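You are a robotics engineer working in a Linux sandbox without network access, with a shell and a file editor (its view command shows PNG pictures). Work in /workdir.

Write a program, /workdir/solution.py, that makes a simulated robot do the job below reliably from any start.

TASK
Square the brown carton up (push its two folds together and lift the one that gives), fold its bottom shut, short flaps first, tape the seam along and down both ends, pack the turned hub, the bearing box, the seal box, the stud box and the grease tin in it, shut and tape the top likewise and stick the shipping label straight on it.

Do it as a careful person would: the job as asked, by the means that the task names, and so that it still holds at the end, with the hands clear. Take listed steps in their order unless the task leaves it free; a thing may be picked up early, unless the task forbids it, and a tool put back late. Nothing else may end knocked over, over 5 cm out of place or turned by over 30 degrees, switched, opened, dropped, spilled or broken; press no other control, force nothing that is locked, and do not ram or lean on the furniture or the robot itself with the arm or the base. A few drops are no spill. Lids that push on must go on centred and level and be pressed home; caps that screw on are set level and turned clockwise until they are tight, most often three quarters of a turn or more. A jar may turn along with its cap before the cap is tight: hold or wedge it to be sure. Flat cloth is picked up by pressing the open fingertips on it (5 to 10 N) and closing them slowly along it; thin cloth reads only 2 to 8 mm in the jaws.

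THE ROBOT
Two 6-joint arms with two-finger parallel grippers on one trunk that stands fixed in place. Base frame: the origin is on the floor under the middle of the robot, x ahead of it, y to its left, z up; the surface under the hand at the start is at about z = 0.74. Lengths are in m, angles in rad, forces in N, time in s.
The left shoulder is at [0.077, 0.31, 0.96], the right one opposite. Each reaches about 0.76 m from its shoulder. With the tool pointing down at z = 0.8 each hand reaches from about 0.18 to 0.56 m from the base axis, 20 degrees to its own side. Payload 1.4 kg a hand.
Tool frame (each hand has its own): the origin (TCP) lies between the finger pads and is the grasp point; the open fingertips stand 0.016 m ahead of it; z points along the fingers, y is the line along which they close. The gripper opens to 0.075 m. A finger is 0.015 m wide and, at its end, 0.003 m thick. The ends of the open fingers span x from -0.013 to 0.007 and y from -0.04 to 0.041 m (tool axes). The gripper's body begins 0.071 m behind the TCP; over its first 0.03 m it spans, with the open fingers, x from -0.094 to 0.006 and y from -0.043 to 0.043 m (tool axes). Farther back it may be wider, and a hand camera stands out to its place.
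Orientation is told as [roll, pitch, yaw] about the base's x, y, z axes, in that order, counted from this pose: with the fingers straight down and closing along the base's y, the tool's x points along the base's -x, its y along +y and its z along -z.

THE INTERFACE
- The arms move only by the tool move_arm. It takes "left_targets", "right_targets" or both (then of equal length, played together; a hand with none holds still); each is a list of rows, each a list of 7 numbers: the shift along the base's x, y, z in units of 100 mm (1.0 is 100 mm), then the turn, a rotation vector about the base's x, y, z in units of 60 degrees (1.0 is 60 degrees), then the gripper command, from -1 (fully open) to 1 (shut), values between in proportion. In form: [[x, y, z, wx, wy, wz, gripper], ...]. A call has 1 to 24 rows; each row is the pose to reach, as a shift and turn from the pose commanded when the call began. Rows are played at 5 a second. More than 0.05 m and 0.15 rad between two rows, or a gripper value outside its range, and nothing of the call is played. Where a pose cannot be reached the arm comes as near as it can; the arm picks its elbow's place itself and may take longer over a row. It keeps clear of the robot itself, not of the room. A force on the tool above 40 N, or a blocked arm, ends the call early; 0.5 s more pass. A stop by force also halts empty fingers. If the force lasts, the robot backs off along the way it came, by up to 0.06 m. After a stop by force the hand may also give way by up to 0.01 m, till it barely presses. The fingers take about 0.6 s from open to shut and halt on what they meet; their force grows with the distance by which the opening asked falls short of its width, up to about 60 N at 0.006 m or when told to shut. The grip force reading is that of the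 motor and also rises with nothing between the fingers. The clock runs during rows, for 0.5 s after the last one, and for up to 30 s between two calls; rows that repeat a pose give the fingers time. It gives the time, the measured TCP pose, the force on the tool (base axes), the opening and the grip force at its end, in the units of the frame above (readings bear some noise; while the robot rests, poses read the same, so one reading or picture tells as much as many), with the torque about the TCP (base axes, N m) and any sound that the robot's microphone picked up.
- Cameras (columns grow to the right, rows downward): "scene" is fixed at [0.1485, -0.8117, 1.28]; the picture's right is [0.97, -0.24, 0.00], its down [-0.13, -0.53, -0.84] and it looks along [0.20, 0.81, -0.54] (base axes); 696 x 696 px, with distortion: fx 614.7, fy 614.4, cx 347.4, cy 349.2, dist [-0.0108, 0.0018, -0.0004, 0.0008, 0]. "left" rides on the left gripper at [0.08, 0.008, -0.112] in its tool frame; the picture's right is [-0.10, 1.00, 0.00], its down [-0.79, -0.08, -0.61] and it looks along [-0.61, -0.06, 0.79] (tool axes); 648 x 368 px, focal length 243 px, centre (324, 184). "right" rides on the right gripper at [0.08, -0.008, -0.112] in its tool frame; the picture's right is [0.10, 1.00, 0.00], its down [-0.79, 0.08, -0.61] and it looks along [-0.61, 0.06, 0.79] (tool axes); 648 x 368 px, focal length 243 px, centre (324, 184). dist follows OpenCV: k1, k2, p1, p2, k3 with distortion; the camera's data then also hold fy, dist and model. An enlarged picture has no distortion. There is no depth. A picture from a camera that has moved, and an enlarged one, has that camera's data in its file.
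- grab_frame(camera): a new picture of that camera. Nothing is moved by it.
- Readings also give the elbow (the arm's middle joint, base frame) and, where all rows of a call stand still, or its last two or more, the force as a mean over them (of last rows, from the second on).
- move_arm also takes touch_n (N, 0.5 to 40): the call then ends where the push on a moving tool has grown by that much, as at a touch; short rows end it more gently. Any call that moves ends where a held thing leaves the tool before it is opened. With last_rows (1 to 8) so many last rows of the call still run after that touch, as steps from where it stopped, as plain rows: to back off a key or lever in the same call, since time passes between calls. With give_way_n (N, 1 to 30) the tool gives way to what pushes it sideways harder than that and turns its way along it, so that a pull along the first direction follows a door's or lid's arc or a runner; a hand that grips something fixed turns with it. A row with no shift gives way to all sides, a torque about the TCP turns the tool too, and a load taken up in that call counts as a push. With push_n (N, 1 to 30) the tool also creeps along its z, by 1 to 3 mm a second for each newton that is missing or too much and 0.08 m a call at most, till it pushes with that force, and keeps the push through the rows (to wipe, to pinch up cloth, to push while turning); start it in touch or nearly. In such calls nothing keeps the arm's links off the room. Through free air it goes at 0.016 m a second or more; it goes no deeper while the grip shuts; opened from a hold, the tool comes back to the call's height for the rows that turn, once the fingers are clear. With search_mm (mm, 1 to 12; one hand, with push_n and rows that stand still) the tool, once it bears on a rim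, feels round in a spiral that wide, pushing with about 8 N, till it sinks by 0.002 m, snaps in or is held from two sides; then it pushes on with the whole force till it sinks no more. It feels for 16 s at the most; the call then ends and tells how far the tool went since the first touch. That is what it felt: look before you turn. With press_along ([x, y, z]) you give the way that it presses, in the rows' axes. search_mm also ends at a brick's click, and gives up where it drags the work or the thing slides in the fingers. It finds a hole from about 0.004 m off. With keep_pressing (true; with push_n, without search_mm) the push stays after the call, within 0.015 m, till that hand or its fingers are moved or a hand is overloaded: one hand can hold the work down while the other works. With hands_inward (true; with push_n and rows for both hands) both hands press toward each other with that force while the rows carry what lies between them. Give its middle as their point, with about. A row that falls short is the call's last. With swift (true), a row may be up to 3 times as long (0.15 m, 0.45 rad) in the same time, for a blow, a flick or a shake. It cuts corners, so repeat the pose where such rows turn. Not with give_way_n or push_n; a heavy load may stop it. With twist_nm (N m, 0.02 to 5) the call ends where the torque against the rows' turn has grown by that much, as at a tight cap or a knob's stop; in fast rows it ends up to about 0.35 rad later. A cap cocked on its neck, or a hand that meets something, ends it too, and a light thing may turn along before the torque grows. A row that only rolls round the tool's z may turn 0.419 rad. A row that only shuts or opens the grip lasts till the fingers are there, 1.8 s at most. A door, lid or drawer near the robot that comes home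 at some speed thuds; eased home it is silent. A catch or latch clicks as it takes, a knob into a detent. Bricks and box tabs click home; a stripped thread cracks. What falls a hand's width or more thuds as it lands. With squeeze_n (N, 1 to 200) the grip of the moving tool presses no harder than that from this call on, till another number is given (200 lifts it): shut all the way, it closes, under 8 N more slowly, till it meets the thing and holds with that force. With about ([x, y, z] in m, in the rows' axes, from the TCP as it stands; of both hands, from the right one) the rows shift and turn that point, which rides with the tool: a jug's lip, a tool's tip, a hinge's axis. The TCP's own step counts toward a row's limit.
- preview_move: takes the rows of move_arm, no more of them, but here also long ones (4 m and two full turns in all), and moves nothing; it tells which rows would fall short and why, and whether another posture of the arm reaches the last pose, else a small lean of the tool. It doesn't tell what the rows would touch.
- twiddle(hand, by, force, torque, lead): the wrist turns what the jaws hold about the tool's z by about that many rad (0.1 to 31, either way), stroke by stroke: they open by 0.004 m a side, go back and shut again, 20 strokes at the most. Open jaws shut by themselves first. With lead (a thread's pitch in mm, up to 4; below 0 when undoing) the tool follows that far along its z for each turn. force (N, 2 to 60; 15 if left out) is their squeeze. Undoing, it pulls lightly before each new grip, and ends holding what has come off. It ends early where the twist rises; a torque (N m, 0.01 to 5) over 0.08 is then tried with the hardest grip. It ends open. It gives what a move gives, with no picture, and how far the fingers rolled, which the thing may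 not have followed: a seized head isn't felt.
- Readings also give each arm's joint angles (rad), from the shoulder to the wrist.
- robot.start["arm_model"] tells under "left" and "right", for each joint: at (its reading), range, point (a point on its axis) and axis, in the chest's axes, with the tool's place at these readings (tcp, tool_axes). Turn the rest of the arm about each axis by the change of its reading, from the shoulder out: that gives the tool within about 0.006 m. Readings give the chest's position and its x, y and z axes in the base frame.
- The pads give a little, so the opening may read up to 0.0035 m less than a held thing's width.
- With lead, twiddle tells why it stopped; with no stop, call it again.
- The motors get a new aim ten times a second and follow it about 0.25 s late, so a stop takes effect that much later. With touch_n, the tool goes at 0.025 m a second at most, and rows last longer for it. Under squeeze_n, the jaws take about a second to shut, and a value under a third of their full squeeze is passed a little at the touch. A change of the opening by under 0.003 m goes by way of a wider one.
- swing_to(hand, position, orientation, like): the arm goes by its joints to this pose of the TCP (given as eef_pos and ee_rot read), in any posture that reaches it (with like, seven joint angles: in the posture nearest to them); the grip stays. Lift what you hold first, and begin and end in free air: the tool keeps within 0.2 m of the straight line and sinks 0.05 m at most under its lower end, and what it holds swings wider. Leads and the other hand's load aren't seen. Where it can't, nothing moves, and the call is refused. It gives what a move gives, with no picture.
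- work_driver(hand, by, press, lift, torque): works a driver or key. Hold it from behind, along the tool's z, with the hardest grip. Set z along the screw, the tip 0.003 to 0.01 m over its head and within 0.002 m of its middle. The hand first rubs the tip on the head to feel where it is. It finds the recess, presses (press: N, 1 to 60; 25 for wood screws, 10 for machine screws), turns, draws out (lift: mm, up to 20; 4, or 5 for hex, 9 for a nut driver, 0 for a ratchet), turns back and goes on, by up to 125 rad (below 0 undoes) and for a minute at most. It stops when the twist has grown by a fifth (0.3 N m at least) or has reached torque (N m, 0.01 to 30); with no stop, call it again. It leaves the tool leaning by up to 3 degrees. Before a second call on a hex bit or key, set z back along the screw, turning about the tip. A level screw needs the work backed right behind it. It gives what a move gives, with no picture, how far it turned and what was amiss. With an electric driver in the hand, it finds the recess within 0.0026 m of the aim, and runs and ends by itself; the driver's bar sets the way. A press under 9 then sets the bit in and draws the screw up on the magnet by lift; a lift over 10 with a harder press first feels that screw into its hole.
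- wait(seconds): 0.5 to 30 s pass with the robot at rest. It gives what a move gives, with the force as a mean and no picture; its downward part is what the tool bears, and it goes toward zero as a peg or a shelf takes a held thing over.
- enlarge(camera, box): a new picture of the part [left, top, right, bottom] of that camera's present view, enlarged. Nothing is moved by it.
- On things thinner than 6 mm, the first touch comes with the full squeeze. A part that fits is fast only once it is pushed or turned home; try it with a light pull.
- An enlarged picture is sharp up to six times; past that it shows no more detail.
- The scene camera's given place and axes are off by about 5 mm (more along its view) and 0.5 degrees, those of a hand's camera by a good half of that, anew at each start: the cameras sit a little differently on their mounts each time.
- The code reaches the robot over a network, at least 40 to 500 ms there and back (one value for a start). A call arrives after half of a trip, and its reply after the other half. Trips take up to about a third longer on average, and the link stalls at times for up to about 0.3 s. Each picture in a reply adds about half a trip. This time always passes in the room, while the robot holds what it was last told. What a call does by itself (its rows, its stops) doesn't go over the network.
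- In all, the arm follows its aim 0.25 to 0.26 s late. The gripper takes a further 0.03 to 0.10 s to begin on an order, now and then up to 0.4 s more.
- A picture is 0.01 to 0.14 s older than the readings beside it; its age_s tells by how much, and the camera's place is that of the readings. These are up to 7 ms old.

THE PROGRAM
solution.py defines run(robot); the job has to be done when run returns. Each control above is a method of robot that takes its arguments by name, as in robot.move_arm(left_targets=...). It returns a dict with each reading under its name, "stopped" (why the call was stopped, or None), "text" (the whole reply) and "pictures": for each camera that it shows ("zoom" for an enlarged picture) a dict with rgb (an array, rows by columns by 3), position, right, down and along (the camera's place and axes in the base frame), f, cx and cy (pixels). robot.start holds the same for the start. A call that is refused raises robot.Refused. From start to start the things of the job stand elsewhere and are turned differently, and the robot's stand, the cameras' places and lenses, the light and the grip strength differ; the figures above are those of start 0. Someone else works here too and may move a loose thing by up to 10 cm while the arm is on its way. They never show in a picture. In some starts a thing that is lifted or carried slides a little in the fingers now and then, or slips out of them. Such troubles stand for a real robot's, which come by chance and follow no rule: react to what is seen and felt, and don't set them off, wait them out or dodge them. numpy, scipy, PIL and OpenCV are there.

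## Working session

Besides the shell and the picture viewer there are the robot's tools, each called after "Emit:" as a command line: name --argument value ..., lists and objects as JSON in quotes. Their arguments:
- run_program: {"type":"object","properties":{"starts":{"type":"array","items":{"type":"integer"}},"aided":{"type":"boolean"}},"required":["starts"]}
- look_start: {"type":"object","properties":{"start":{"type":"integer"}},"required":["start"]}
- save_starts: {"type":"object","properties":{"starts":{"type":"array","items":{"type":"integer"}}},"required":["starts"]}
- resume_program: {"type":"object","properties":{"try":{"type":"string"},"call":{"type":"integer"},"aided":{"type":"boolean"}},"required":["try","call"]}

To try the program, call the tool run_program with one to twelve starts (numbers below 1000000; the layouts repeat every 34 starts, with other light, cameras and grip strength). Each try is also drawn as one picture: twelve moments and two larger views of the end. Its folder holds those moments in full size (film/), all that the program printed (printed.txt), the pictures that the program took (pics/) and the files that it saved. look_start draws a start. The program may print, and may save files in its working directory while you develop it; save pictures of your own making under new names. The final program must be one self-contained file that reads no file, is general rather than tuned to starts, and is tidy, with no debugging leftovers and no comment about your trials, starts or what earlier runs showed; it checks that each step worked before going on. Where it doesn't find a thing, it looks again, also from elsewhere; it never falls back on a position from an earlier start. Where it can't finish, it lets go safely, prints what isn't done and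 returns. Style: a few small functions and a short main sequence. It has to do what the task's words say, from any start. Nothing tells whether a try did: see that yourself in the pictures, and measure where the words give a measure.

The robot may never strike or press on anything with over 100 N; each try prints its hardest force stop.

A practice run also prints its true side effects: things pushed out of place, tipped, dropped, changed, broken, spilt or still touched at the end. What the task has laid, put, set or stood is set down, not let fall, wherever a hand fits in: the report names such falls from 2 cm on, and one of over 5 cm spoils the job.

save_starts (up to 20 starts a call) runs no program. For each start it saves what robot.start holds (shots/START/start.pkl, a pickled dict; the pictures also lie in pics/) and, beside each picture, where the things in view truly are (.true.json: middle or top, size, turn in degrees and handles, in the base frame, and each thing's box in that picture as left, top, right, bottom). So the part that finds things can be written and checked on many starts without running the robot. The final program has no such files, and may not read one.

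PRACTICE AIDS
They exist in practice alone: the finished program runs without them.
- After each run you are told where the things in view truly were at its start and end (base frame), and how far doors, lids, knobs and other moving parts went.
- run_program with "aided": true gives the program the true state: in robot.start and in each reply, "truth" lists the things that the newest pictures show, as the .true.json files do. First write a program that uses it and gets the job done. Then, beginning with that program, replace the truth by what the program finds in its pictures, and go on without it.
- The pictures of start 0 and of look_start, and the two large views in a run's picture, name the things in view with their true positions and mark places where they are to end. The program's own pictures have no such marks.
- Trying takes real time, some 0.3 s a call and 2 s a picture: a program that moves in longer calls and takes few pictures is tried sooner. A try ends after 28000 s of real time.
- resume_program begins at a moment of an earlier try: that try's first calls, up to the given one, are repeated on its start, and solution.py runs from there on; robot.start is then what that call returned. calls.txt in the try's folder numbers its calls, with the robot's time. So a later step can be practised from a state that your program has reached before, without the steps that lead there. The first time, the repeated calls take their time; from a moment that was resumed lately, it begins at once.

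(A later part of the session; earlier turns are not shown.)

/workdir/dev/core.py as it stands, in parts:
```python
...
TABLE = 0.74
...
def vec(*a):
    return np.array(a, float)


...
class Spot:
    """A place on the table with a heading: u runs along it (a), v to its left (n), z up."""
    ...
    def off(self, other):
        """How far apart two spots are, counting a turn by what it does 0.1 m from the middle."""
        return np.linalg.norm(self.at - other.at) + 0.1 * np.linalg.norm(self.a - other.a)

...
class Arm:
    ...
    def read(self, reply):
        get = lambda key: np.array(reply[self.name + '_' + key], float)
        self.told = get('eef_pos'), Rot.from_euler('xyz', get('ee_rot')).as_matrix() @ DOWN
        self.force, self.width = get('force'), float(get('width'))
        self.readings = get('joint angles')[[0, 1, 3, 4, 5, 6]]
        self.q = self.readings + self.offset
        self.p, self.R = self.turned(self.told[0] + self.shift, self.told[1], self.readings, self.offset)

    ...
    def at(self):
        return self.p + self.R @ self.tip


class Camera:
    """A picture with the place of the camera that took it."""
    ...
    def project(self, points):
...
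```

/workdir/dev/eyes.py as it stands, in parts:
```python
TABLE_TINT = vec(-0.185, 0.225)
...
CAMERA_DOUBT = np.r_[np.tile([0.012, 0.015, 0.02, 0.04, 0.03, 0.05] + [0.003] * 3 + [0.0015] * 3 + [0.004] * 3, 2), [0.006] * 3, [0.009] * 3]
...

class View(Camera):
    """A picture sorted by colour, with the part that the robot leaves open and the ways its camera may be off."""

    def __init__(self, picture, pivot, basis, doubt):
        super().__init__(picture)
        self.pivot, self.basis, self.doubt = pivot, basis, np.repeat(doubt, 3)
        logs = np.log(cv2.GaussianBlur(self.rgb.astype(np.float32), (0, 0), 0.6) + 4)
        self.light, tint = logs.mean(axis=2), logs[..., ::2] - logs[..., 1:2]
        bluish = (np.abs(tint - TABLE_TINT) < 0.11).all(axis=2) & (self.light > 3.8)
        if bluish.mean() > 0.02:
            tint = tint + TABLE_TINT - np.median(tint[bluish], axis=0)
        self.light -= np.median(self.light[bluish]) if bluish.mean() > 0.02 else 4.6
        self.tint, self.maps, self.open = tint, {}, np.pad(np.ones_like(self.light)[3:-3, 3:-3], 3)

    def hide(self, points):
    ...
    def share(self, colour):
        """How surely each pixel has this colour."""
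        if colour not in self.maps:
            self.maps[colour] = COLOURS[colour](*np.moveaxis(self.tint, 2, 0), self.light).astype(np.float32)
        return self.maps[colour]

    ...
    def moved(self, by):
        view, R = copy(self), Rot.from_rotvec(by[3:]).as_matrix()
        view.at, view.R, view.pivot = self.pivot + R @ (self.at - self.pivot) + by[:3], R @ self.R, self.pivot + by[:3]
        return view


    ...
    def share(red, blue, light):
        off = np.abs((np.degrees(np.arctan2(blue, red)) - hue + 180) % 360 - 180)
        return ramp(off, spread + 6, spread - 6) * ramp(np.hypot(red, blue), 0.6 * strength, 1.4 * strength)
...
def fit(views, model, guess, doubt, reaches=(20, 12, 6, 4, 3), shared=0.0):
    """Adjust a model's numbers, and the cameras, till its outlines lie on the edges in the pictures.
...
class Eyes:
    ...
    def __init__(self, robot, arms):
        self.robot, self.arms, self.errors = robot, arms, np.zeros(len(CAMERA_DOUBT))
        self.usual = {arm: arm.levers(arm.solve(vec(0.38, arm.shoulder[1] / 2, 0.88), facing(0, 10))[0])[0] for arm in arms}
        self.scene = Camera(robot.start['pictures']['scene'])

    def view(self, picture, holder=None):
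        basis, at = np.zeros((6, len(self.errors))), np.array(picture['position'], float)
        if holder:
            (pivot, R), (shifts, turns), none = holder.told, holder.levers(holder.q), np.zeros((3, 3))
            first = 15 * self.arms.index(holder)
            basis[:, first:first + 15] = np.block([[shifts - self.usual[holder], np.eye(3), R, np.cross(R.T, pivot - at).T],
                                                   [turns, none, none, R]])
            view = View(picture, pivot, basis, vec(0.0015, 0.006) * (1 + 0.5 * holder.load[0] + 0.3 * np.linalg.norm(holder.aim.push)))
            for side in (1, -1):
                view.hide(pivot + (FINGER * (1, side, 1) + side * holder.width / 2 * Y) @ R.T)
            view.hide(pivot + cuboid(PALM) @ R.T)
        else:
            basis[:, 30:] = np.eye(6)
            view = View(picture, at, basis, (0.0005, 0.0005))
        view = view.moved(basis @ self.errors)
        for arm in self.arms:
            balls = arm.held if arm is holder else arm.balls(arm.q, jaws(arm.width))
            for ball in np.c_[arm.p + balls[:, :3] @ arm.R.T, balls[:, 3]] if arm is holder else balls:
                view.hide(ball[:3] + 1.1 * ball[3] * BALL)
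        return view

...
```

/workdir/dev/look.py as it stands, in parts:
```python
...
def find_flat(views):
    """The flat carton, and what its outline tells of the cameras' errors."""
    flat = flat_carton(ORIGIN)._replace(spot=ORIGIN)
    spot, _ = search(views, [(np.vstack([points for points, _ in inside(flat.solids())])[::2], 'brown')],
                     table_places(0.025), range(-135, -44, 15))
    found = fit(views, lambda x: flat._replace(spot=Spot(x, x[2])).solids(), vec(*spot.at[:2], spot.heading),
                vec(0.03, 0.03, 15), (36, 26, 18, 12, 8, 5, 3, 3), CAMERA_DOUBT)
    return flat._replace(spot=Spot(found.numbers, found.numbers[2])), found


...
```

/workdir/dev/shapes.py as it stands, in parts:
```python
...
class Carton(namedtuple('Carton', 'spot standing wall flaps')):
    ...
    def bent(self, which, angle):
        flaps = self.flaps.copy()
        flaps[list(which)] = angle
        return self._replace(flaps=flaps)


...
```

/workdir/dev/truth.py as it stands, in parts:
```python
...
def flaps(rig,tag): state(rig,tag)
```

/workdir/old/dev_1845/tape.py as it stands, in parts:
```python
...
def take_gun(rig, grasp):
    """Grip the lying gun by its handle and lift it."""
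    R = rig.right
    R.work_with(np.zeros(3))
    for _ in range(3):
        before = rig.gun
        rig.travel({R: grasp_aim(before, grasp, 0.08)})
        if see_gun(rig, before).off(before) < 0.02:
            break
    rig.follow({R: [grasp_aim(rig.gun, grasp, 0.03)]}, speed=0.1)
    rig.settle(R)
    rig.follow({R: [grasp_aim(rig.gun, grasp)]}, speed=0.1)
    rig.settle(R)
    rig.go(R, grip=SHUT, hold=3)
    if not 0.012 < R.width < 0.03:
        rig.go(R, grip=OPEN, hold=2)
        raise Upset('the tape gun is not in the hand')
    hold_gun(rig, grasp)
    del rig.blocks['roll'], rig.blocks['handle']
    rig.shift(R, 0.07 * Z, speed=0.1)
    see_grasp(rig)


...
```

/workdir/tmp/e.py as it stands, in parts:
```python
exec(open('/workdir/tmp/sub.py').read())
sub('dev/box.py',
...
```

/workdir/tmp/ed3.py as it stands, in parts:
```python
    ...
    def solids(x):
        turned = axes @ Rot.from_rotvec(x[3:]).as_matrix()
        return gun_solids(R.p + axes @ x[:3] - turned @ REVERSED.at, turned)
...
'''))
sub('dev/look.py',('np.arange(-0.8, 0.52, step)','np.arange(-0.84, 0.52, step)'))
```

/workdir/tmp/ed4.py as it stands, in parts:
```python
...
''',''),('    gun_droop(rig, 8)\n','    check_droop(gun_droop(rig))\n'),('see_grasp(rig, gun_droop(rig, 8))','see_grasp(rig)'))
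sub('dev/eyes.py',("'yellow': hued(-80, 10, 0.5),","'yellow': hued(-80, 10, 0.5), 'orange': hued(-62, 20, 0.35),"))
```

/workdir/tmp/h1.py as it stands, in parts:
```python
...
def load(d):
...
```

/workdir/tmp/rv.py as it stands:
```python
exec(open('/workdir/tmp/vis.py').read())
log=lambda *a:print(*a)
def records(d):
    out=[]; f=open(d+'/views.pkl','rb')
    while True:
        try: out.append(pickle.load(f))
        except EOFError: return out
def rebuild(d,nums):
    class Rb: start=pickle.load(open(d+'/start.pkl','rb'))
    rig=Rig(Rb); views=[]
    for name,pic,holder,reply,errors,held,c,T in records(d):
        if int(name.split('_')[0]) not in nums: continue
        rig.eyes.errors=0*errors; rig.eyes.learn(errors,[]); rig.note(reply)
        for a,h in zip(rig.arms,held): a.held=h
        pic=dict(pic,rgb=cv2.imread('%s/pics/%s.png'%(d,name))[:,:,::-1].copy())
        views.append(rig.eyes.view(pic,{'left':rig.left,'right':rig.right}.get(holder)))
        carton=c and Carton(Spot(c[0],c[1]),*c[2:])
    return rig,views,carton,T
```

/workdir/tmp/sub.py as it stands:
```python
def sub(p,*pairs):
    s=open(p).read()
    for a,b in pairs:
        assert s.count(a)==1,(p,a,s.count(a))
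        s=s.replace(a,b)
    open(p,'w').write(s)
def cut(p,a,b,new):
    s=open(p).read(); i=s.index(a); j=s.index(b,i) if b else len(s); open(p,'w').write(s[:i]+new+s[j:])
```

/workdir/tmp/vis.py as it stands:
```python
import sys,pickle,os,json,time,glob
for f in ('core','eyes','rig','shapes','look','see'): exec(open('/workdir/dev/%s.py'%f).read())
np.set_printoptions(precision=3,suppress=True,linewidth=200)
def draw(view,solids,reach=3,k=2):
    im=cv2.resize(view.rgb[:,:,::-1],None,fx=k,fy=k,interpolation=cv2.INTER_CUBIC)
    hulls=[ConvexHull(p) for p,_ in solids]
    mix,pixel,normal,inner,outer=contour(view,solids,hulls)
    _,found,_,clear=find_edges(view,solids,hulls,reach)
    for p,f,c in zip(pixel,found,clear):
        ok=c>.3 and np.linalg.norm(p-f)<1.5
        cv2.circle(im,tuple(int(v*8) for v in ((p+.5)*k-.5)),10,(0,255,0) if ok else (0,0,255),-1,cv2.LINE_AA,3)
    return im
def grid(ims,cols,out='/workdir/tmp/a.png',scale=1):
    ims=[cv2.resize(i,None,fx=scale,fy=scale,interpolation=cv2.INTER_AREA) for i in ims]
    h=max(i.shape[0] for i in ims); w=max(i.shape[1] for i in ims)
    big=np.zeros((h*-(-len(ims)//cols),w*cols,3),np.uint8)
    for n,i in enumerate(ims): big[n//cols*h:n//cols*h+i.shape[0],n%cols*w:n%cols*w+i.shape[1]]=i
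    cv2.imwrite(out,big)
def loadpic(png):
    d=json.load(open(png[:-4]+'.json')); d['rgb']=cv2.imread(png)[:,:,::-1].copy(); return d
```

```bash
cd /workdir; python3 - <<'E'
exec(open('/workdir/tmp/sub.py').read())
sub('dev/look.py',("""    found = fit(views, lambda x: flat._replace(spot=Spot(x, x[2])).solids(), vec(*spot.at[:2], spot.heading),
                vec(0.03, 0.03, 15), (36, 26, 18, 12, 8, 5, 3, 3), CAMERA_DOUBT)
    return flat._replace(spot=Spot(found.numbers, found.numbers[2])), found
""","""    for _ in range(3):
        found = fit(views, lambda x: flat._replace(spot=Spot(x, x[2])).solids(), vec(*spot.at[:2], spot.heading),
                    vec(0.03, 0.03, 15), (36, 26, 18, 12, 8, 5, 3, 3), CAMERA_DOUBT)
        start, spot = spot, Spot(found.numbers, found.numbers[2])
        if spot.off(start) < 0.02:
            break
    return flat._replace(spot=spot), found
"""))
E
grep -E '^(#|=====|note|carton|gun (in|rest|tow))|reach|blocked|left the|force' runs/068_start262/trace.txt | grep -v -E '^note [0-9]+ [0-9]+ r' | cut -c1-150 | sed -n '/===== short/,$p' | head -90; grep -B8 -m1 "carton is hidden" runs/068_start262/trace.txt | cut -c1-150
```

```text
===== short t=474.40 cpu 67 02:11:29
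carton q 0.55
carton sought q 0.55
## 322 0.457,-0.235,-77 w93 [-2  0 -3  0] err 4,4,0 lw=93
carton q 0.46
carton sought q 0.46
## 335 0.458,-0.231,-77 w90 [-3 89 -5 93] err 3,6,0 lbf=93 lw=90 rbf=92
===== long t=512.10 cpu 73 02:12:15
carton q 0.48
carton sought q 0.48
## 341 0.456,-0.233,-77 w90 [ 0 93 -3 92] err 3,4,0 lbf=93 lw=90 rbf=92
carton q 0.37
carton sought q 0.37
carton q 0.74
## 374 0.480,-0.162,-40 w88 [-2 90 -3 93] err 5,2,-0 lbf=93 lw=87 rbf=92
carton q 0.36
carton sought q 0.39
carton q 0.74
## 401 0.480,-0.162,-40 w88 [-2 90 -3 93] err 5,2,-0 lbf=93 lw=87 rbf=92
carton q 0.51
carton sought q 0.51
## 426 0.470,-0.164,-41 w90 [50 90 52 90] err 4,-2,-2 bbf=53 fbf=52 lbf=93 lw=90 rbf=92
===== tape t=666.00 cpu 86 02:15:02
# red tape 0.423,-0.689,20 err -2,1,0
gun in hand 0.412 T0.6
carton q 0.52
carton sought q 0.52
## 449 0.468,-0.155,-39 w91 [50 89 50 91] err -2,3,-0 bbf=53 fbf=52 lbf=93 lw=90 rbf=92
carton q 0.30
carton sought q 0.30
note tape the seam the carton is hidden
carton q 0.49
carton sought q 0.49
## 462 0.470,-0.155,-39 w90 [51 89 49 91] err -1,3,-0 bbf=53 fbf=53 lbf=93 lw=89 rbf=92
gun in hand 0.413 T0.6
# red tape 0.418,-0.698,21 err 4,-4,1
# red tape 0.419,-0.697,21 err 5,-3,1
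gun in hand 0.430 T0.3
carton q 0.49
carton sought q 0.49
## 491 0.470,-0.154,-39 w90 [52 89 49 91] err -1,3,-0 bbf=53 fbf=53 lbf=93 lw=89 rbf=92
carton q 0.31
carton sought q 0.31
note tape the seam the carton is hidden
carton q 0.43
carton sought q 0.49
## 505 0.472,-0.155,-39 w90 [51 89 49 91] err -2,3,0 bbf=53 fbf=53 lbf=93 lw=88 rbf=92
gun in hand 0.447 T0.4
# red tape 0.414,-0.698,21 err 5,-3,1
# red tape 0.413,-0.699,21 err 4,-4,1
gun in hand 0.432 T1.0
carton q 0.52
carton sought q 0.52
## 534 0.472,-0.155,-39 w90 [52 89 49 91] err -2,3,0 bbf=53 fbf=53 lbf=93 lw=88 rbf=92
carton q 0.34
carton sought q 0.34
note tape the seam the carton is hidden
carton q 0.45
carton sought q 0.46
## 549 0.476,-0.157,-38 w91 [52 89 49 91] err 4,3,0 bbf=53 fbf=53 lbf=93 lw=87 rbf=92
gun in hand 0.430 T1.0
# red tape 0.414,-0.698,20 err 4,-3,1
# red tape 0.408,-0.693,20 err -2,2,1
gun in hand 0.406 T0.9
carton q 0.50
carton sought q 0.51
## 580 0.474,-0.155,-38 w89 [52 89 49 91] err -1,4,0 bbf=53 fbf=53 lbf=93 lw=87 rbf=92
carton q 0.30
carton sought q 0.30
note tape the seam the carton is hidden
carton q 0.45
carton sought q 0.45
## 594 0.479,-0.157,-38 w91 [52 89 49 91] err 4,2,-0 bbf=53 fbf=53 lbf=93 lw=87 rbf=92
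gun in hand 0.411 T0.7
# red tape 0.417,-0.698,21 err 2,-4,1
# red tape 0.417,-0.698,21 err 2,-4,1
gun in hand 0.406 T1.3
carton q 0.52
carton sought q 0.52
## 625 0.477,-0.155,-38 w89 [52 89 49 91] err -2,3,0 bbf=53 fbf=53 lbf=93 lw=87 rbf=92
carton q 0.30
carton sought q 0.30
note tape the seam the carton is hidden
carton q 0.46
carton sought q 0.46
## 639 0.482,-0.157,-38 w91 [52 89 49 91] err 4,2,-0 bbf=53 fbf=53 lbf=93 lw=87 rbf=92
gun in hand 0.419 T0.8
# red tape 0.413,-0.695,21 err -1,1,0
# red tape 0.418,-0.701,21 err 4,-5,0
gun in hand 0.425 T0.7
carton sought q 0.52
## 449 0.468,-0.155,-39 w91 [50 89 50 91] err -2,3,-0 bbf=53 fbf=52 lbf=93 lw=90 rbf=92
L t711 at 414,-116,994 e 1,-1,0 d 0,0,0 F 0,1,0 w74.8 c5/3 
L t714 at 409,-106,925 e -1,1,-7 d 1,1,0 F 1,-1,9 w65.3 c58/11 
L t716 at 407,-104,913 e -3,4,-9 d 1,1,0 F -2,2,10 w51.3 c79/14 
L t717 at 406,-108,913 e -4,0,1 d 0,1,-1 F -1,1,16 w31.0 c88/15 
carton q 0.30
carton sought q 0.30
note tape the seam the carton is hidden
```

```bash
cd /workdir; ls runs/068_start262/pics | grep png | awk -F_ '$1>=445 && $1<=463' | tr '\n' ' '; cat > tmp/f30.py <<'E'
exec(open('/workdir/tmp/rv.py').read())
d='runs/068_start262'
nums=[int(r[0][:3]) for r in records(d) if 450<=int(r[0][:3])<=457]
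rig,views,c,T=rebuild(d,nums); print(nums, rig.eyes.errors/CAMERA_DOUBT)
c=c.bent((0,2),89)
made=lambda x: c._replace(spot=Spot(x, x[2]), wall=max(x[3], 0.5), flaps=np.r_[x[4:], c.flaps[4:]])
f=fit(views, lambda x: made(x).solids(), vec(*c.spot.at[:2], c.spot.heading, c.wall, *c.flaps[:4]),vec(0.02, 0.02, 10, 10, 20,1.5,20,1.5), (24, 16, 10, 6, 4, 3))
print(f.numbers,f.quality,f.moves)
ims=[draw(v.moved(m),made(f.numbers).solids(),k=1) for v,m in zip(views,f.moves)]
ims+=[cv2.cvtColor(np.uint8(255*v.open*(.3+.7*v.share('brown'))),cv2.COLOR_GRAY2BGR) for v in views]
grid(ims,3,scale=.7)
E
OMP_NUM_THREADS=1 python3 tmp/f30.py
```

```text
447_zoom.png 448_left.png 449_right.png 454_zoom.png 455_left.png 456_right.png 460_zoom.png 461_left.png 462_right.png [454, 455, 456] [ 0.007  0.52  -0.229  0.465  0.97   1.19  -0.197  1.23   0.415  0.603  0.73  -0.506 -0.599  0.105 -0.253 -0.096  0.041 -0.128  0.289 -1.02  -1.18   0.34  -1.308  0.332  0.045 -0.112 -0.43  -0.902
 -0.892 -0.136 -0.232  0.053 -0.104 -0.151  0.203  0.375]
[  0.472  -0.153 -38.428  89.591  92.237  88.741  90.778  91.198] 0.28114626933462344 [[ 0.    -0.     0.    -0.    -0.    -0.   ]
 [-0.     0.    -0.001  0.    -0.001 -0.   ]
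 [ 0.     0.     0.     0.     0.     0.   ]]
```

View /workdir/tmp/a.png

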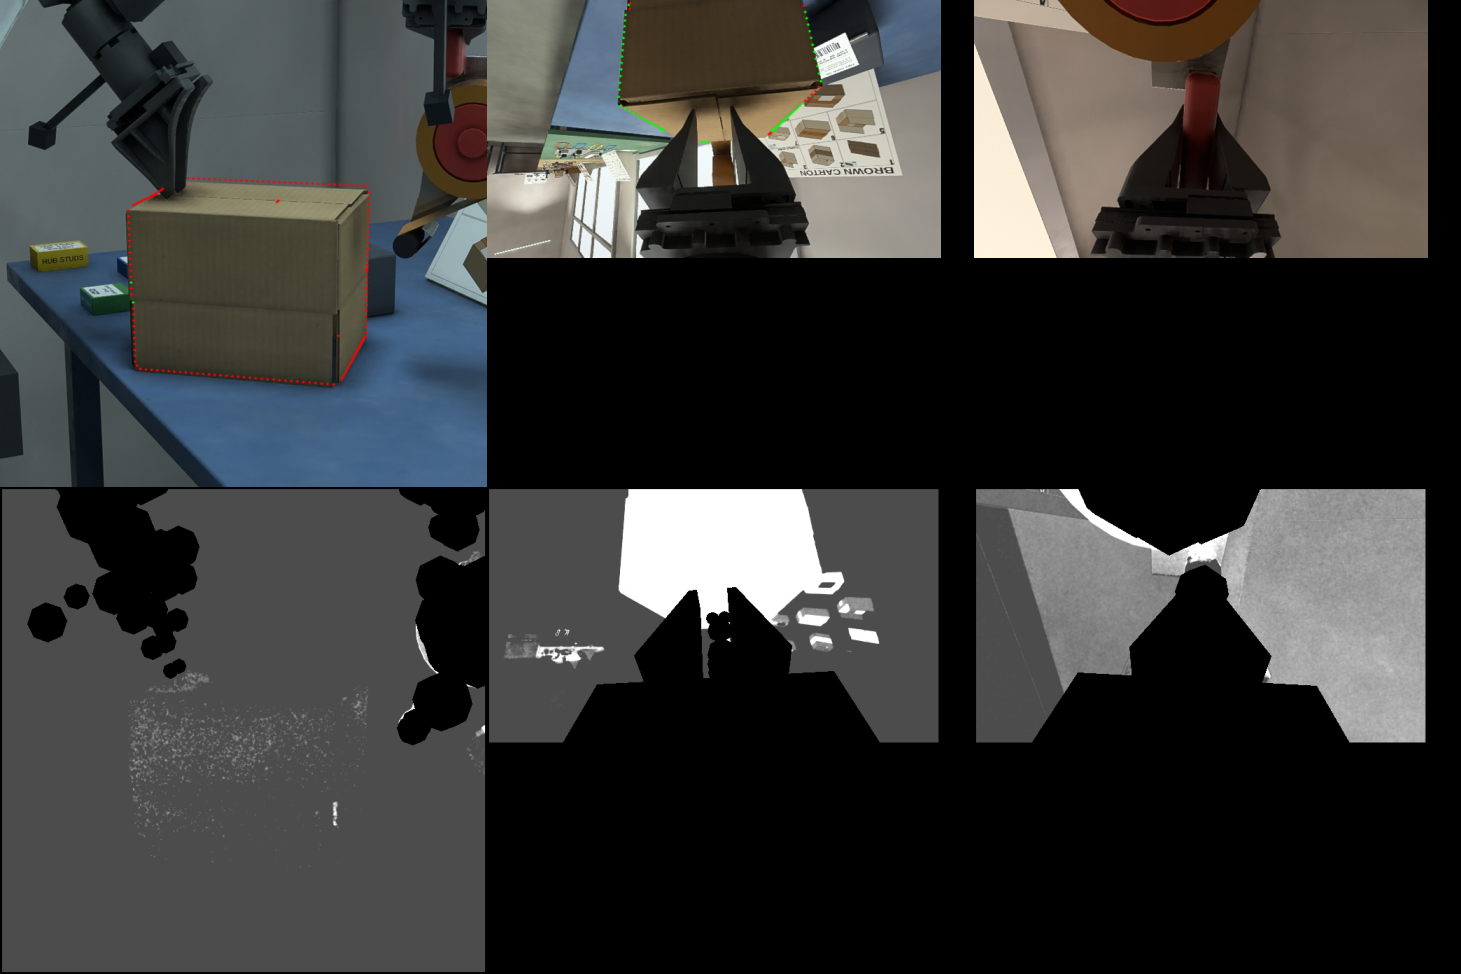

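```bash
cd /workdir; cat > tmp/f33.py <<'E'
exec(open('/workdir/tmp/rv.py').read())
seen=set(); rows=[]
pl=np.array([(x,y,TABLE) for x in np.arange(.36,.56,.01) for y in np.arange(-.8,.3,.01)])
for d in sorted(glob.glob('runs/0[4-6]*_start*'))[::-1]:
    s=d.split('start')[1]
    if s in seen or not os.path.exists(d+'/start.pkl') or not os.path.exists(d+'/pics/000_scene.png'): continue
    st=pickle.load(open(d+'/start.pkl','rb'))
    seen.add(s); out=[]
    for cam in ('scene','left','right'):
        c=Camera(st['pictures'][cam]); logs=np.log(cv2.GaussianBlur(c.rgb.astype(np.float32),(0,0),.6)+4); light=logs.mean(2); tint=logs[...,::2]-logs[...,1:2]
        px=c.project(pl); ok=(px>0).all(1)&(px<np.array(c.rgb.shape[1::-1])-1).all(1)&((pl-c.at)@c.R[:,2]>.03); px=px[ok].astype(int)
        t=tint[px[:,1],px[:,0]]; l=light[px[:,1],px[:,0]]; b=(t[:,1]-t[:,0]>.15)&(l>3.6)
        g=np.median(t[b],0) if b.sum()>10 else vec(9,9)
        bl=(np.abs(tint-TABLE_TINT)<.11).all(2)&(light>3.8); o=np.median(tint[bl],0) if bl.mean()>.02 else TABLE_TINT
        br=(t[:,0]-t[:,1]>.25)&(l>3.8); bb=np.median(t[br],0)-g+TABLE_TINT if br.sum()>30 else vec(9,9)
        out.append((*g,*(o-g),b.sum(),np.median(l[b]) if b.any() else 0,*bb))
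    rows.append((int(s),out))
A=np.array([o for _,o in rows]); print(len(A))
for k,cam in enumerate(('scene','left','right')):
    a=A[:,k]; a=a[a[:,0]<5]; print(cam,len(a),'mean',a.mean(0)[:6],'sd',a.std(0)[:6],'min',a.min(0)[:6],'max',a.max(0)[:6]); b=a[a[:,6]<5,6:]; print('  brown',len(b),b.mean(0),b.std(0),b.min(0),b.max(0))
for s,o in rows:
    for k in range(3):
        if np.abs(o[k][2:4]).max()>.07: print(s,k,np.array(o[k]))
E
OMP_NUM_THREADS=1 python3 tmp/f33.py
```

```text
68
scene 68 mean [  -0.169    0.206    0.005   -0.008 1010.118    4.59 ] sd [  0.04    0.035   0.028   0.017 201.093   0.139] min [ -0.363   0.129  -0.126  -0.086 513.      4.082] max [  -0.059    0.29     0.178    0.034 1409.       4.905]
  brown 68 [ 0.212 -0.332] [0.015 0.017] [ 0.176 -0.411] [ 0.273 -0.282]
left 68 mean [ -0.152   0.187  -0.001   0.004 591.485   4.791] sd [  0.035   0.035   0.017   0.015 112.594   0.12 ] min [ -0.24    0.11   -0.126  -0.012 299.      4.52 ] max [ -0.051   0.247   0.011   0.11  760.      5.199]
  brown 66 [ 0.179 -0.298] [0.025 0.04 ] [ 0.075 -0.391] [ 0.309 -0.039]
right 68 mean [ -0.175   0.21    0.008  -0.009 981.941   4.608] sd [  0.028   0.035   0.008   0.012 162.962   0.13 ] min [ -0.237   0.105  -0.026  -0.064 581.      4.269] max [  -0.111    0.306    0.048    0.033 1301.       5.014]
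  brown 68 [ 0.215 -0.337] [0.012 0.014] [ 0.194 -0.404] [ 0.272 -0.303]
270 0 [ -0.23    0.29    0.062  -0.086 959.      4.626   0.273  -0.411]
262 0 [  -0.363    0.284    0.178   -0.059 1251.       4.472    0.221   -0.324]
210 0 [ -0.059   0.191  -0.126   0.034 990.      4.581   0.201  -0.327]
108 1 [ -0.059   0.115  -0.126   0.11  398.      4.9     0.18   -0.304]
```

```bash
cd /workdir; python3 - <<'E'
exec(open('/workdir/tmp/sub.py').read())
sub('dev/eyes.py',("""class View(Camera):""",'''def log_colours(camera):
    """Each pixel's brightness, and its red and blue against its green."""
    logs = np.log(cv2.GaussianBlur(camera.rgb.astype(np.float32), (0, 0), 0.6) + 4)
    return np.dstack([logs.mean(axis=2), logs[..., ::2] - logs[..., 1:2]])


def colour_cast(camera):
    """How far a camera's brightness and colours are off, judged by the bluer parts of the table."""
    pixels = camera.project(np.mgrid[0.36:0.56:0.01, -0.8:0.3:0.01, TABLE:1].reshape(3, -1).T).astype(int)
    columns, rows = pixels[((pixels > 0) & (pixels < camera.rgb.shape[1::-1])).all(axis=1)].T
    colours = log_colours(camera)[rows, columns]
    return np.median(colours[np.argsort(colours @ (0, 1, -1))[:len(colours) // 2]], axis=0) - (0, *TABLE_TINT)


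class View(Camera):'''),
("""    def __init__(self, picture, pivot, basis, doubt):""","""    def __init__(self, picture, cast, pivot, basis, doubt):"""),
("""        logs = np.log(cv2.GaussianBlur(self.rgb.astype(np.float32), (0, 0), 0.6) + 4)
        self.light, tint = logs.mean(axis=2), logs[..., ::2] - logs[..., 1:2]
        bluish = (np.abs(tint - TABLE_TINT) < 0.11).all(axis=2) & (self.light > 3.8)
        if bluish.mean() > 0.02:
            tint = tint + TABLE_TINT - np.median(tint[bluish], axis=0)
        self.light -= np.median(self.light[bluish]) if bluish.mean() > 0.02 else 4.6
        self.tint, self.maps, self.open = tint, {}, np.pad(np.ones_like(self.light)[3:-3, 3:-3], 3)
""","""        colours = log_colours(self) - np.float32(cast)
        bluish = (np.abs(colours[..., 1:] - TABLE_TINT) < 0.11).all(axis=2) & (colours[..., 0] > -0.8)
        if bluish.mean() > 0.02:
            colours -= np.median(colours[bluish], axis=0) - (0, *TABLE_TINT)
        self.light, self.tint, self.maps = colours[..., 0], colours[..., 1:], {}
        self.open = np.pad(np.ones_like(self.light)[3:-3, 3:-3], 3)
"""),
("""        self.scene = Camera(robot.start['pictures']['scene'])
""","""        cameras = {name: Camera(picture) for name, picture in robot.start['pictures'].items()}
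        self.scene, self.casts = cameras['scene'], {name: colour_cast(camera) for name, camera in cameras.items()}
"""),
("View(picture, pivot, basis, vec(","View(picture, self.casts[holder.name], pivot, basis, vec("),
("View(picture, at, basis,","View(picture, self.casts['scene'], at, basis,"))
E
OMP_NUM_THREADS=1 python3 tmp/f30.py; cat > tmp/f34.py <<'E'
exec(open('/workdir/tmp/rv.py').read())
seen=set(); rows=[]
for d in sorted(glob.glob('runs/0[4-6]*_start*'))[::-1]:
    s=d.split('start')[1]
    if s in seen or not os.path.exists(d+'/start.pkl') or not os.path.exists(d+'/pics/000_scene.png'): continue
    st=pickle.load(open(d+'/start.pkl','rb')); seen.add(s)
    rows.append([colour_cast(Camera(st['pictures'][cam])) for cam in ('scene','left','right')])
A=np.array(rows); print(A.mean(0),A.std(0),A.min(0),A.max(0),sep='\n'); print(st['pictures'].keys())
E
OMP_NUM_THREADS=1 python3 tmp/f34.py
```

```text
[454, 455, 456] [ 0.007  0.52  -0.229  0.465  0.97   1.19  -0.197  1.23   0.415  0.603  0.73  -0.506 -0.599  0.105 -0.253 -0.096  0.041 -0.128  0.289 -1.02  -1.18   0.34  -1.308  0.332  0.045 -0.112 -0.43  -0.902
 -0.892 -0.136 -0.232  0.053 -0.104 -0.151  0.203  0.375]
[  0.471  -0.155 -39.485  89.292  92.784  88.744  92.664  91.215] 0.8720779533701382 [[ 0.     0.     0.001  0.001 -0.    -0.   ]
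 [-0.001 -0.001 -0.001  0.     0.    -0.002]
 [ 0.     0.     0.     0.     0.     0.   ]]
[[ 4.583  0.018 -0.021]
 [ 4.779  0.032 -0.037]
 [ 4.602  0.011 -0.016]]
[[0.14  0.042 0.038]
 [0.127 0.039 0.039]
 [0.13  0.029 0.036]]
[[ 4.066 -0.179 -0.134]
 [ 4.504 -0.061 -0.125]
 [ 4.262 -0.056 -0.122]]
[[4.89  0.129 0.062]
 [5.201 0.159 0.026]
 [5.011 0.085 0.077]]
dict_keys(['scene', 'right', 'left'])
```

```bash
cd /workdir; F='^(#|=====|note|move|grip [a-z]+ [a-z]+ 0|plan|table|down|shot [0-9]+_|fold|gun (in|rest|tow))|reach|blocked|left the|force'; grep -E "$F" runs/068_start264/trace.txt | grep -v -E '^note [0-9]+ [0-9]+ r' | cut -c1-170 | sed -n '/===== pack/,$p' | head -70
```

```text
===== pack t=785.60 cpu 82 02:18:19
fold [((0, 55, 0), 0.06), ((0, 55, -20), 0.06)]
## 428 0.420,-0.173,-74 w92 [ 6 -2 -5 -1] err 2,-4,-0 btf=8 lbf=90 lw=88 rbf=90
## 440 0.422,-0.170,-74 w91 [  6 -52  -5 -47] err 0,-4,-0 btf=8 ltf=-50 lw=88 rbf=90 rtf=-51
move left turned hub 52 0.1
## 466 0.424,-0.169,-75 w92 [  6 -53  -2 -51] err 0,-2,-1 btf=8 ltf=-50 lw=88 rtf=-51
# turned h 0.535,0.297,-8 err 6,5,-0
grip turned hub 0.0388
down [ 1.583 -6.689 11.495]
## 510 0.424,-0.169,-75 w92 [  6 -52  -1 -51] err 0,-2,-1 btf=8 ltf=-50 lw=88 rtf=-51
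# turned h 0.331,-0.324,-6 err 2,4,-0
move left turned hub 52 0.06
## 536 0.425,-0.169,-74 w92 [  6 -52  -1 -51] err 0,-2,-0 btf=8 ltf=-50 lw=88 rtf=-51
# turned h 0.330,-0.324,-7 err 1,4,0
grip turned hub 0.0382
down [ 0.96 -1.13  2.13]
## 579 0.427,-0.167,-73 w92 [  7 -52  -1 -51] err 0,-1,-0 btf=8 ltf=-49 lw=88 rtf=-50
# turned h 0.323,-0.307,-8 err 1,4,0
move left turned hub 52 0.06
## 604 0.427,-0.167,-73 w92 [  7 -52  -1 -51] err 0,-1,-0 btf=8 ltf=-49 lw=88 rbf=90 rtf=-50
# turned h 0.323,-0.307,-7 err 1,4,-0
grip turned hub 0.0
note pack the turned hub the turned hub is not in the hand
## 615 0.427,-0.169,-72 w92 [  3 -52  -4 -49] err 2,-4,1 bbf=90 btf=8 fbf=90 ltf=-49 lw=88 rbf=90 rtf=-50
move left turned hub 52 0.06
## 641 0.429,-0.166,-73 w92 [  5 -52  -1 -51] err 0,0,0 btf=8 ltf=-49 lw=88 rtf=-50
# turned h 0.327,-0.406,-8 err -1,3,0
note pack the turned hub the turned hub has been moved
## 646 0.427,-0.167,-73 w92 [  7 -52  -3 -49] err 1,-3,0 btf=8 ltf=-49 lw=88 rtf=-50
# turned h 0.327,-0.405,-7 err -1,4,0
grip turned hub 0.0387
## 662 0.428,-0.166,-73 w91 [  8 -52  -3 -49] err -1,-2,0 bbf=90 btf=8 ltf=-49 lw=88 rbf=90 rtf=-50
down [0.499 0.72  0.18 ]
shot 670_right 2 tur 1,-20,19 t0
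# bearing  0.315,0.100,57 err 0,10,0
grip bearing box 0.0516
## 687 0.419,-0.167,-72 w91 [  6 -52  -3 -48] err -2,-3,-0 bbf=90 btf=5 fbf=90 ltf=-49 rbf=90 rtf=-50
down [-0.293 -0.938 -0.467]
shot 696_right 1 tur 2,-18,19 t0 bea 79,5,17 t0
move left seal box 0 0.1
# seal box 0.409,0.254,1 err -4,4,-2
grip seal box 0.0485
down [ 1.393 -2.074  1.954]
# seal box 0.340,0.063,51 err -4,6,-1
# seal box 0.344,0.065,54 err 0,8,2
grip seal box 0.0488
## 733 0.418,-0.168,-73 w92 [  5 -52  -4 -48] err -2,-2,-0 bbf=90 btf=5 fbf=90 lbf=90 ltf=-49 lw=88 rtf=-50
down [ 2.499 -0.607  1.642]
shot 744_right 1 tur 5,-18,19 t0 bea 82,7,17 t0 sea -72,6,18 t0
move left stud box 35 0.1
# stud box 0.408,0.162,30 err -1,5,-2
grip stud box 0.0418
down [ 0.739 -0.68   0.476]
# stud box 0.342,0.059,51 err -1,0,-3
# stud box 0.344,0.070,54 err 1,11,0
grip stud box 0.0413
## 780 0.417,-0.168,-73 w92 [  5 -52  -4 -48] err -2,-2,-1 btf=5 fbf=90 lbf=90 ltf=-49 lw=88 rtf=-50
down [ 3.008  1.497 -0.667]
shot 790_right 2 tur 1,-26,18 t0 bea 77,5,17 t0 sea -76,6,18 t0 stu 2,36,20 t3
move left grease tin 0 0.1
# grease t 0.328,0.268,-8 err 1,10,0
grip grease tin 0.0481
down [ 0.636 -1.503  0.128]
# grease t 0.339,0.064,-6 err -5,6,0
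# grease t 0.348,0.068,-5 err 4,10,-0
grip grease tin 0.0479
## 829 0.417,-0.168,-72 w92 [  4 -52  -5 -48] err -2,-2,-0 bbf=90 btf=5 fbf=90 lbf=90 ltf=-49 lw=88 rtf=-50
down [-0.37   0.298 -2.561]
shot 837_right 2 tur 1,-29,18 t0 bea 77,4,17 t0 sea -76,6,18 t0 stu 3,36,20 t3 gre 8,22,47 t3
===== short2 t=1548.20 cpu 116 02:29:43
```

```bash
cd /workdir; sed -n '/===== short2/,$p' runs/068_start264/trace.txt | cut -c1-190 | head -60; ls runs/068_start264/pics | grep png | awk -F_ '$1>=837 && $1<=875' | tr '\n' ' '
```

```text
===== short2 t=1548.20 cpu 116 02:29:43
fold [((0, 55, 0), 0.06), ((0, 35, -20), 0.06)]
R t1552 at 484,-363,877 e -4,2,1 d 0,0,0 F -2,1,0 w0.0 c12/5 
L t1555 at 363,34,878 e 1,0,2 d 0,0,1 F 1,1,1 w0.1 c10/2 
carton q 0.74
## 843 0.417,-0.171,-73 w92 [  4 -52  -4 -48] err 1,-4,-1 btf=5 lbf=90 ltf=-49 lw=88 rbf=90 rtf=-50
L t1559 at 371,-10,845 e -4,1,-1 d 0,0,0 F 0,1,0 w0.1 c12/2 
R t1559 at 473,-330,850 e -1,-3,3 d 0,-1,0 F -1,0,0 w0.0 c8/4 
L t1560 at 376,-11,848 e 1,0,1 d 0,0,0 F -1,0,0 w0.1 c11/2 
R t1560 at 473,-328,847 e -1,-1,0 d 0,0,0 F 0,-4,2 w0.0 c7/4 
L t1561 at 374,-12,848 e 0,-1,1 d 0,0,0 F 0,0,0 w0.1 c9/2 
R t1561 at 473,-329,847 e -1,-2,0 d 0,0,0 F 1,-2,1 w0.0 c7/5 
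L t1562 at 376,-11,847 e 1,0,0 d 0,0,0 F -1,0,0 w0.1 c10/2 
R t1562 at 473,-329,847 e -1,-2,0 d 0,0,0 F 1,-2,2 w0.0 c7/5 
L t1568 at 380,-49,846 e -30,74,16 d 12,10,3 F -12,24,25 w0.1 c75/9 
R t1568 at 464,-271,871 e 26,-56,41 d -9,-7,-3 F -3,-14,27 w0.0 c81/10 
L t1570 at 379,-39,851 e -25,65,63 d 9,8,4 F -1,2,2 w0.1 c99/3 stopped in row 4 (right hand): the force on the tool passed its limit at 40 N (the readings are from after the stop); the comma
R t1570 at 495,-289,860 e 51,-55,73 d -11,-13,-4 F 2,-1,1 w0.0 c99/10 stopped in row 4 (right hand): the force on the tool passed its limit at 40 N (the readings are from after the stop); th
L t1571 at 379,-38,852 e 0,0,0 d 0,0,0 F 0,0,0 w0.1 c12/2 
R t1573 at 497,-291,861 e 0,0,0 d 0,0,0 F 3,0,0 w0.0 c3/5 
note fold the short flaps stopped in row 4 (right hand): the force on the tool passed its limit at 40 N (the readings are from after the stop); the commanded pose is now the measured one
L t1575 at 376,-26,959 e -1,-1,0 d 0,0,0 F -2,3,-1 w0.1 c9/2 
R t1578 at 492,-304,967 e -1,-1,-1 d 0,0,0 F -5,1,-2 w0.0 c5/5 
carton q 0.72
## 857 0.426,-0.171,-71 w91 [  3 -14  -2 -14] err 1,-2,-0 btf=5 fbf=90 lbf=90 ltf=-12 lw=87 rbf=90 rtf=-13
fold [((0, 55, 0), 0.06), ((-10, 35, 0), 0.06)]
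L t1586 at 382,-17,928 e 0,0,-1 d 1,0,0 F 2,-1,0 w0.1 c12/2 
R t1588 at 486,-320,931 e 0,1,1 d -1,0,0 F -3,2,-1 w0.0 c9/5 
carton q 0.76
## 862 0.426,-0.170,-71 w92 [  2 -14  -3 -13] err 0,-1,-0 bbf=90 btf=5 lbf=90 ltf=-12 lw=87 rbf=90 rtf=-13
L t1592 at 388,-32,884 e 1,-2,4 d 0,0,0 F 0,0,2 w0.1 c9/2 
R t1592 at 480,-306,884 e -1,-2,4 d 0,0,0 F 1,-1,1 w0.0 c7/5 
L t1593 at 387,-31,880 e 0,0,0 d 0,0,0 F 0,0,1 w0.1 c9/2 
R t1593 at 479,-305,880 e -1,0,0 d 0,0,0 F 2,-2,2 w0.0 c7/5 
L t1597 at 397,-59,860 e -18,52,62 d -6,1,4 F 1,0,1 w0.1 c99/13 stopped in row 14 (left hand): the force on the tool passed its limit at 40 N (the readings are from after the stop); the comm
R t1597 at 481,-284,890 e 28,-60,92 d -6,-6,-3 F -2,-1,1 w0.0 c113/3 stopped in row 14 (left hand): the force on the tool passed its limit at 40 N (the readings are from after the stop); the
L t1598 at 396,-57,859 e 0,0,0 d 0,0,0 F 0,0,0 w0.1 c13/3 
R t1600 at 482,-283,891 e 0,0,0 d 0,0,0 F 0,0,0 w0.0 c4/5 
note fold the short flaps stopped in row 14 (left hand): the force on the tool passed its limit at 40 N (the readings are from after the stop); the commanded pose is now the measured one
L t1602 at 388,-34,956 e 0,1,-5 d 0,0,0 F -1,0,-1 w0.1 c14/3 
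R t1605 at 480,-300,997 e 0,0,0 d 0,0,0 F -2,0,-2 w0.0 c6/5 
carton q 0.70
## 872 0.432,-0.171,-70 w91 [  3 -14  -4 -12] err 0,-1,1 bbf=90 btf=5 lbf=90 ltf=-12 lw=87 rbf=90 rtf=-12
fold [((0, 55, 0), 0.06), ((-10, 35, 0), 0.06)]
L t1612 at 385,-19,928 e 0,-2,-1 d 0,0,0 F 2,-1,1 w0.1 c11/3 
R t1614 at 491,-319,930 e -1,0,0 d 0,0,0 F -2,0,0 w0.0 c9/5 
carton q 0.75
## 877 0.432,-0.171,-70 w91 [  2 -14  -4 -12] err 0,-1,1 bbf=90 btf=5 lbf=90 ltf=-12 lw=87 rbf=90 rtf=-12
L t1618 at 392,-30,883 e 1,1,3 d 0,0,0 F 1,0,1 w0.1 c11/2 
R t1618 at 487,-306,883 e 0,-2,3 d 0,0,0 F -1,1,0 w0.0 c6/5 
L t1619 at 390,-32,881 e 0,0,1 d 0,0,0 F 0,0,1 w0.1 c11/2 
R t1619 at 486,-305,879 e -2,-1,-1 d 0,0,0 F 1,-1,-1 w0.0 c6/5 
R t1620 at 488,-304,880 e 0,0,0 d 0,0,0 F -1,1,0 w0.0 c6/5 
L t1626 at 406,-58,840 e -13,54,42 d 8,5,4 F -9,17,28 w0.1 c82/1 
R t1626 at 534,-287,852 e 74,-63,53 d -9,-16,-5 F -2,-12,22 w0.0 c100/13 
L t1628 at 406,-57,837 e -10,47,49 d 6,4,4 F -10,16,29 w0.1 c85/2 
R t1628 at 539,-288,847 e 77,-56,60 d -8,-17,-5 F -2,-10,23 w0.0 c97/12 
shot 884 max bbf=90 btf=5 ltf=3 lw=88 rbf=90 rtf=2
L t1639 at 396,-65,889 e -16,27,-41 d 7,6,2 F 0,0,-4 w0.1 c57/11 
R t1639 at 475,-265,920 e 9,-20,-10 d -4,-2,-1 F 3,-2,0 w0.0 c20/7 
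837_right.png 841_zoom.png 842_left.png 843_right.png 855_zoom.png 856_left.png 857_right.png 860_zoom.png 861_left.png 862_right.png 870_zoom.png 871_left.png 872_right.png 875_zoom.png 
```

```bash
cd /workdir; for d in runs/06[2-8]_start*; do s=$(sed -n '/===== short2/,/===== long2/p' $d/trace.txt); [ -z "$s" ] && continue; echo "$(basename $d) n=$(echo "$s" | grep -c '^fold') $(echo "$s" | grep -m1 '^##' | sed -E 's/err [-0-9,]+//; s/(lbf|rbf|fbf|bbf|lw)=[0-9]+ ?//g' | cut -c8-120)"; done | awk '{print}' | grep -E "btf|ftf|n=[2-9]"; sed -n '/===== pack/,$p' runs/068_start269/trace.txt | cut -c1-170 | head -50
```

```text
064_start193 n=4 0.418,-0.177,-74 w91 [  3 -52  -4 -41]  btf=5 ltf=-42 rtf=-50
068_start264 n=4 0.417,-0.171,-73 w92 [  4 -52  -4 -48]  btf=5 ltf=-49 rtf=-50
===== pack t=805.00 cpu 69 02:17:40
fold [((0, 55, 0), 0.06), ((0, 45, -20), 0.06)]
R t809 at 482,-233,939 e 1,0,2 d 1,0,0 F 1,-1,1 w0.1 c5/2 
L t812 at 445,-99,939 e 0,0,2 d -1,0,0 F -3,1,-1 w0.0 c7/1 
carton q 0.83
## 461 0.455,-0.170,-74 w92 [-2 -2 -3 -1] err 0,-3,1 lw=88 rbf=90
L t816 at 440,-96,882 e -2,-3,-3 d 0,0,0 F 2,-2,0 w0.0 c8/1 
R t816 at 483,-239,889 e 0,3,4 d 0,0,0 F -4,0,-2 w0.1 c8/2 
L t818 at 442,-94,882 e 1,0,-3 d 0,0,0 F 0,0,0 w0.0 c10/1 
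R t818 at 483,-242,884 e 0,0,-2 d 0,0,0 F 4,0,0 w0.1 c5/2 
L t819 at 443,-92,886 e 1,1,1 d 0,0,0 F 2,-2,0 w0.0 c10/1 
R t819 at 482,-241,883 e -1,0,-2 d 0,0,0 F -1,0,0 w0.1 c4/3 
L t820 at 442,-92,886 e 1,1,1 d 0,0,0 F -1,-1,0 w0.0 c10/1 
R t820 at 481,-243,883 e -2,-1,-2 d 0,0,0 F -2,0,-1 w0.1 c3/3 
L t824 at 408,1,835 e -10,8,-9 d 2,2,1 F 0,1,0 w0.0 c9/1 
R t824 at 508,-331,837 e 1,-3,-7 d -1,0,0 F -1,0,0 w0.1 c13/3 
shot 468 max lbf=90 ltf=-21 lw=88 rbf=90
L t830 at 440,-79,948 e 2,4,6 d 0,-1,0 F -4,3,-2 w0.0 c10/1 
R t830 at 485,-256,942 e -1,-4,0 d 0,0,0 F -3,0,0 w0.1 c2/3 
carton q 0.37
carton sought q 0.78
## 472 0.433,-0.095,-74 w92 [ -2 -31  -2 -25] err -1,-2,1 lbf=90 ltf=-20 lw=88 rtf=-29
carry [(0, 55, 0), (90.30477119173113, 50, -45)] 0.15
L t840 at 398,40,789 e 2,0,2 d 0,0,0 F 1,0,1 w59.5 c7/1 
R t843 at 474,-230,793 e 3,0,6 d 0,0,0 F -1,0,0 w0.1 c11/1 
carton q 0.65
## 478 0.434,-0.095,-74 w92 [ -1 -31  -3 -25] err -1,-2,1 bbf=90 lbf=90 ltf=-20 lw=88 rbf=90 rtf=-29
L t847 at 400,27,787 e 0,2,0 d 0,0,0 F -2,2,1 w59.5 c8/1 
R t847 at 466,-217,786 e -2,-1,-2 d 0,1,0 F 2,0,0 w0.1 c2/2 
R t848 at 465,-216,786 e -2,0,-1 d 0,1,0 F 0,-1,-1 w0.1 c2/3 
R t849 at 468,-215,788 e 1,0,1 d 0,-1,0 F 0,0,-1 w0.1 c3/2 
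L t852 at 411,9,792 e 6,3,4 d 0,-1,1 F -2,6,1 w59.6 c31/6 
R t852 at 464,-199,789 e 2,-3,1 d 0,-1,-1 F 2,-5,-2 w0.1 c21/3 
L t856 at 426,-65,793 e 5,4,5 d 0,-1,1 F -2,7,3 w59.5 c34/7 
R t856 at 478,-273,792 e 3,-2,5 d 0,-1,0 F 2,-5,0 w0.1 c21/3 
shot 484 down bbf=90 fbf=90 lbf=90 ltf=-2 lw=88 rbf=90 rtf=-15
L t860 at 412,-35,783 e 1,0,-5 d 1,0,0 F 0,-1,0 w59.5 c11/2 
R t860 at 487,-302,792 e 3,3,4 d 0,-1,0 F -1,1,1 w0.1 c10/2 
carton q 0.63
## 488 0.451,-0.168,-76 w92 [  0 -24  -3 -25] err -1,-1,0 bbf=90 lbf=90 ltf=-11 lw=88 rbf=90 rtf=-22
move left turned hub 52 -0.6
move left bearing box 0 0.1
R t867 at 360,-360,1020 e 0,0,0 d 0,0,0 F 0,0,0 w74.9 c4/2 
L t873 at 370,77,817 e 3,-5,-1 d -3,-1,-4 F 1,-1,1 w74.8 c6/0 
L t874 at 369,81,818 e 2,0,0 d 0,0,0 F 0,0,1 w74.8 c6/1 
find [ 0.365  0.079 18.014] score 0.73 q 0.88
# bearing  0.365,0.079,18 err -2,4,1
L t877 at 368,81,779 e 3,1,1 d 0,0,0 F 0,-1,0 w74.8 c8/1 
L t878 at 364,80,776 e -1,0,-2 d 0,0,0 F 1,1,-1 w74.8 c8/1 
L t879 at 366,78,749 e 1,-1,1 d 0,0,0 F -1,1,1 w74.8 c8/1 
```

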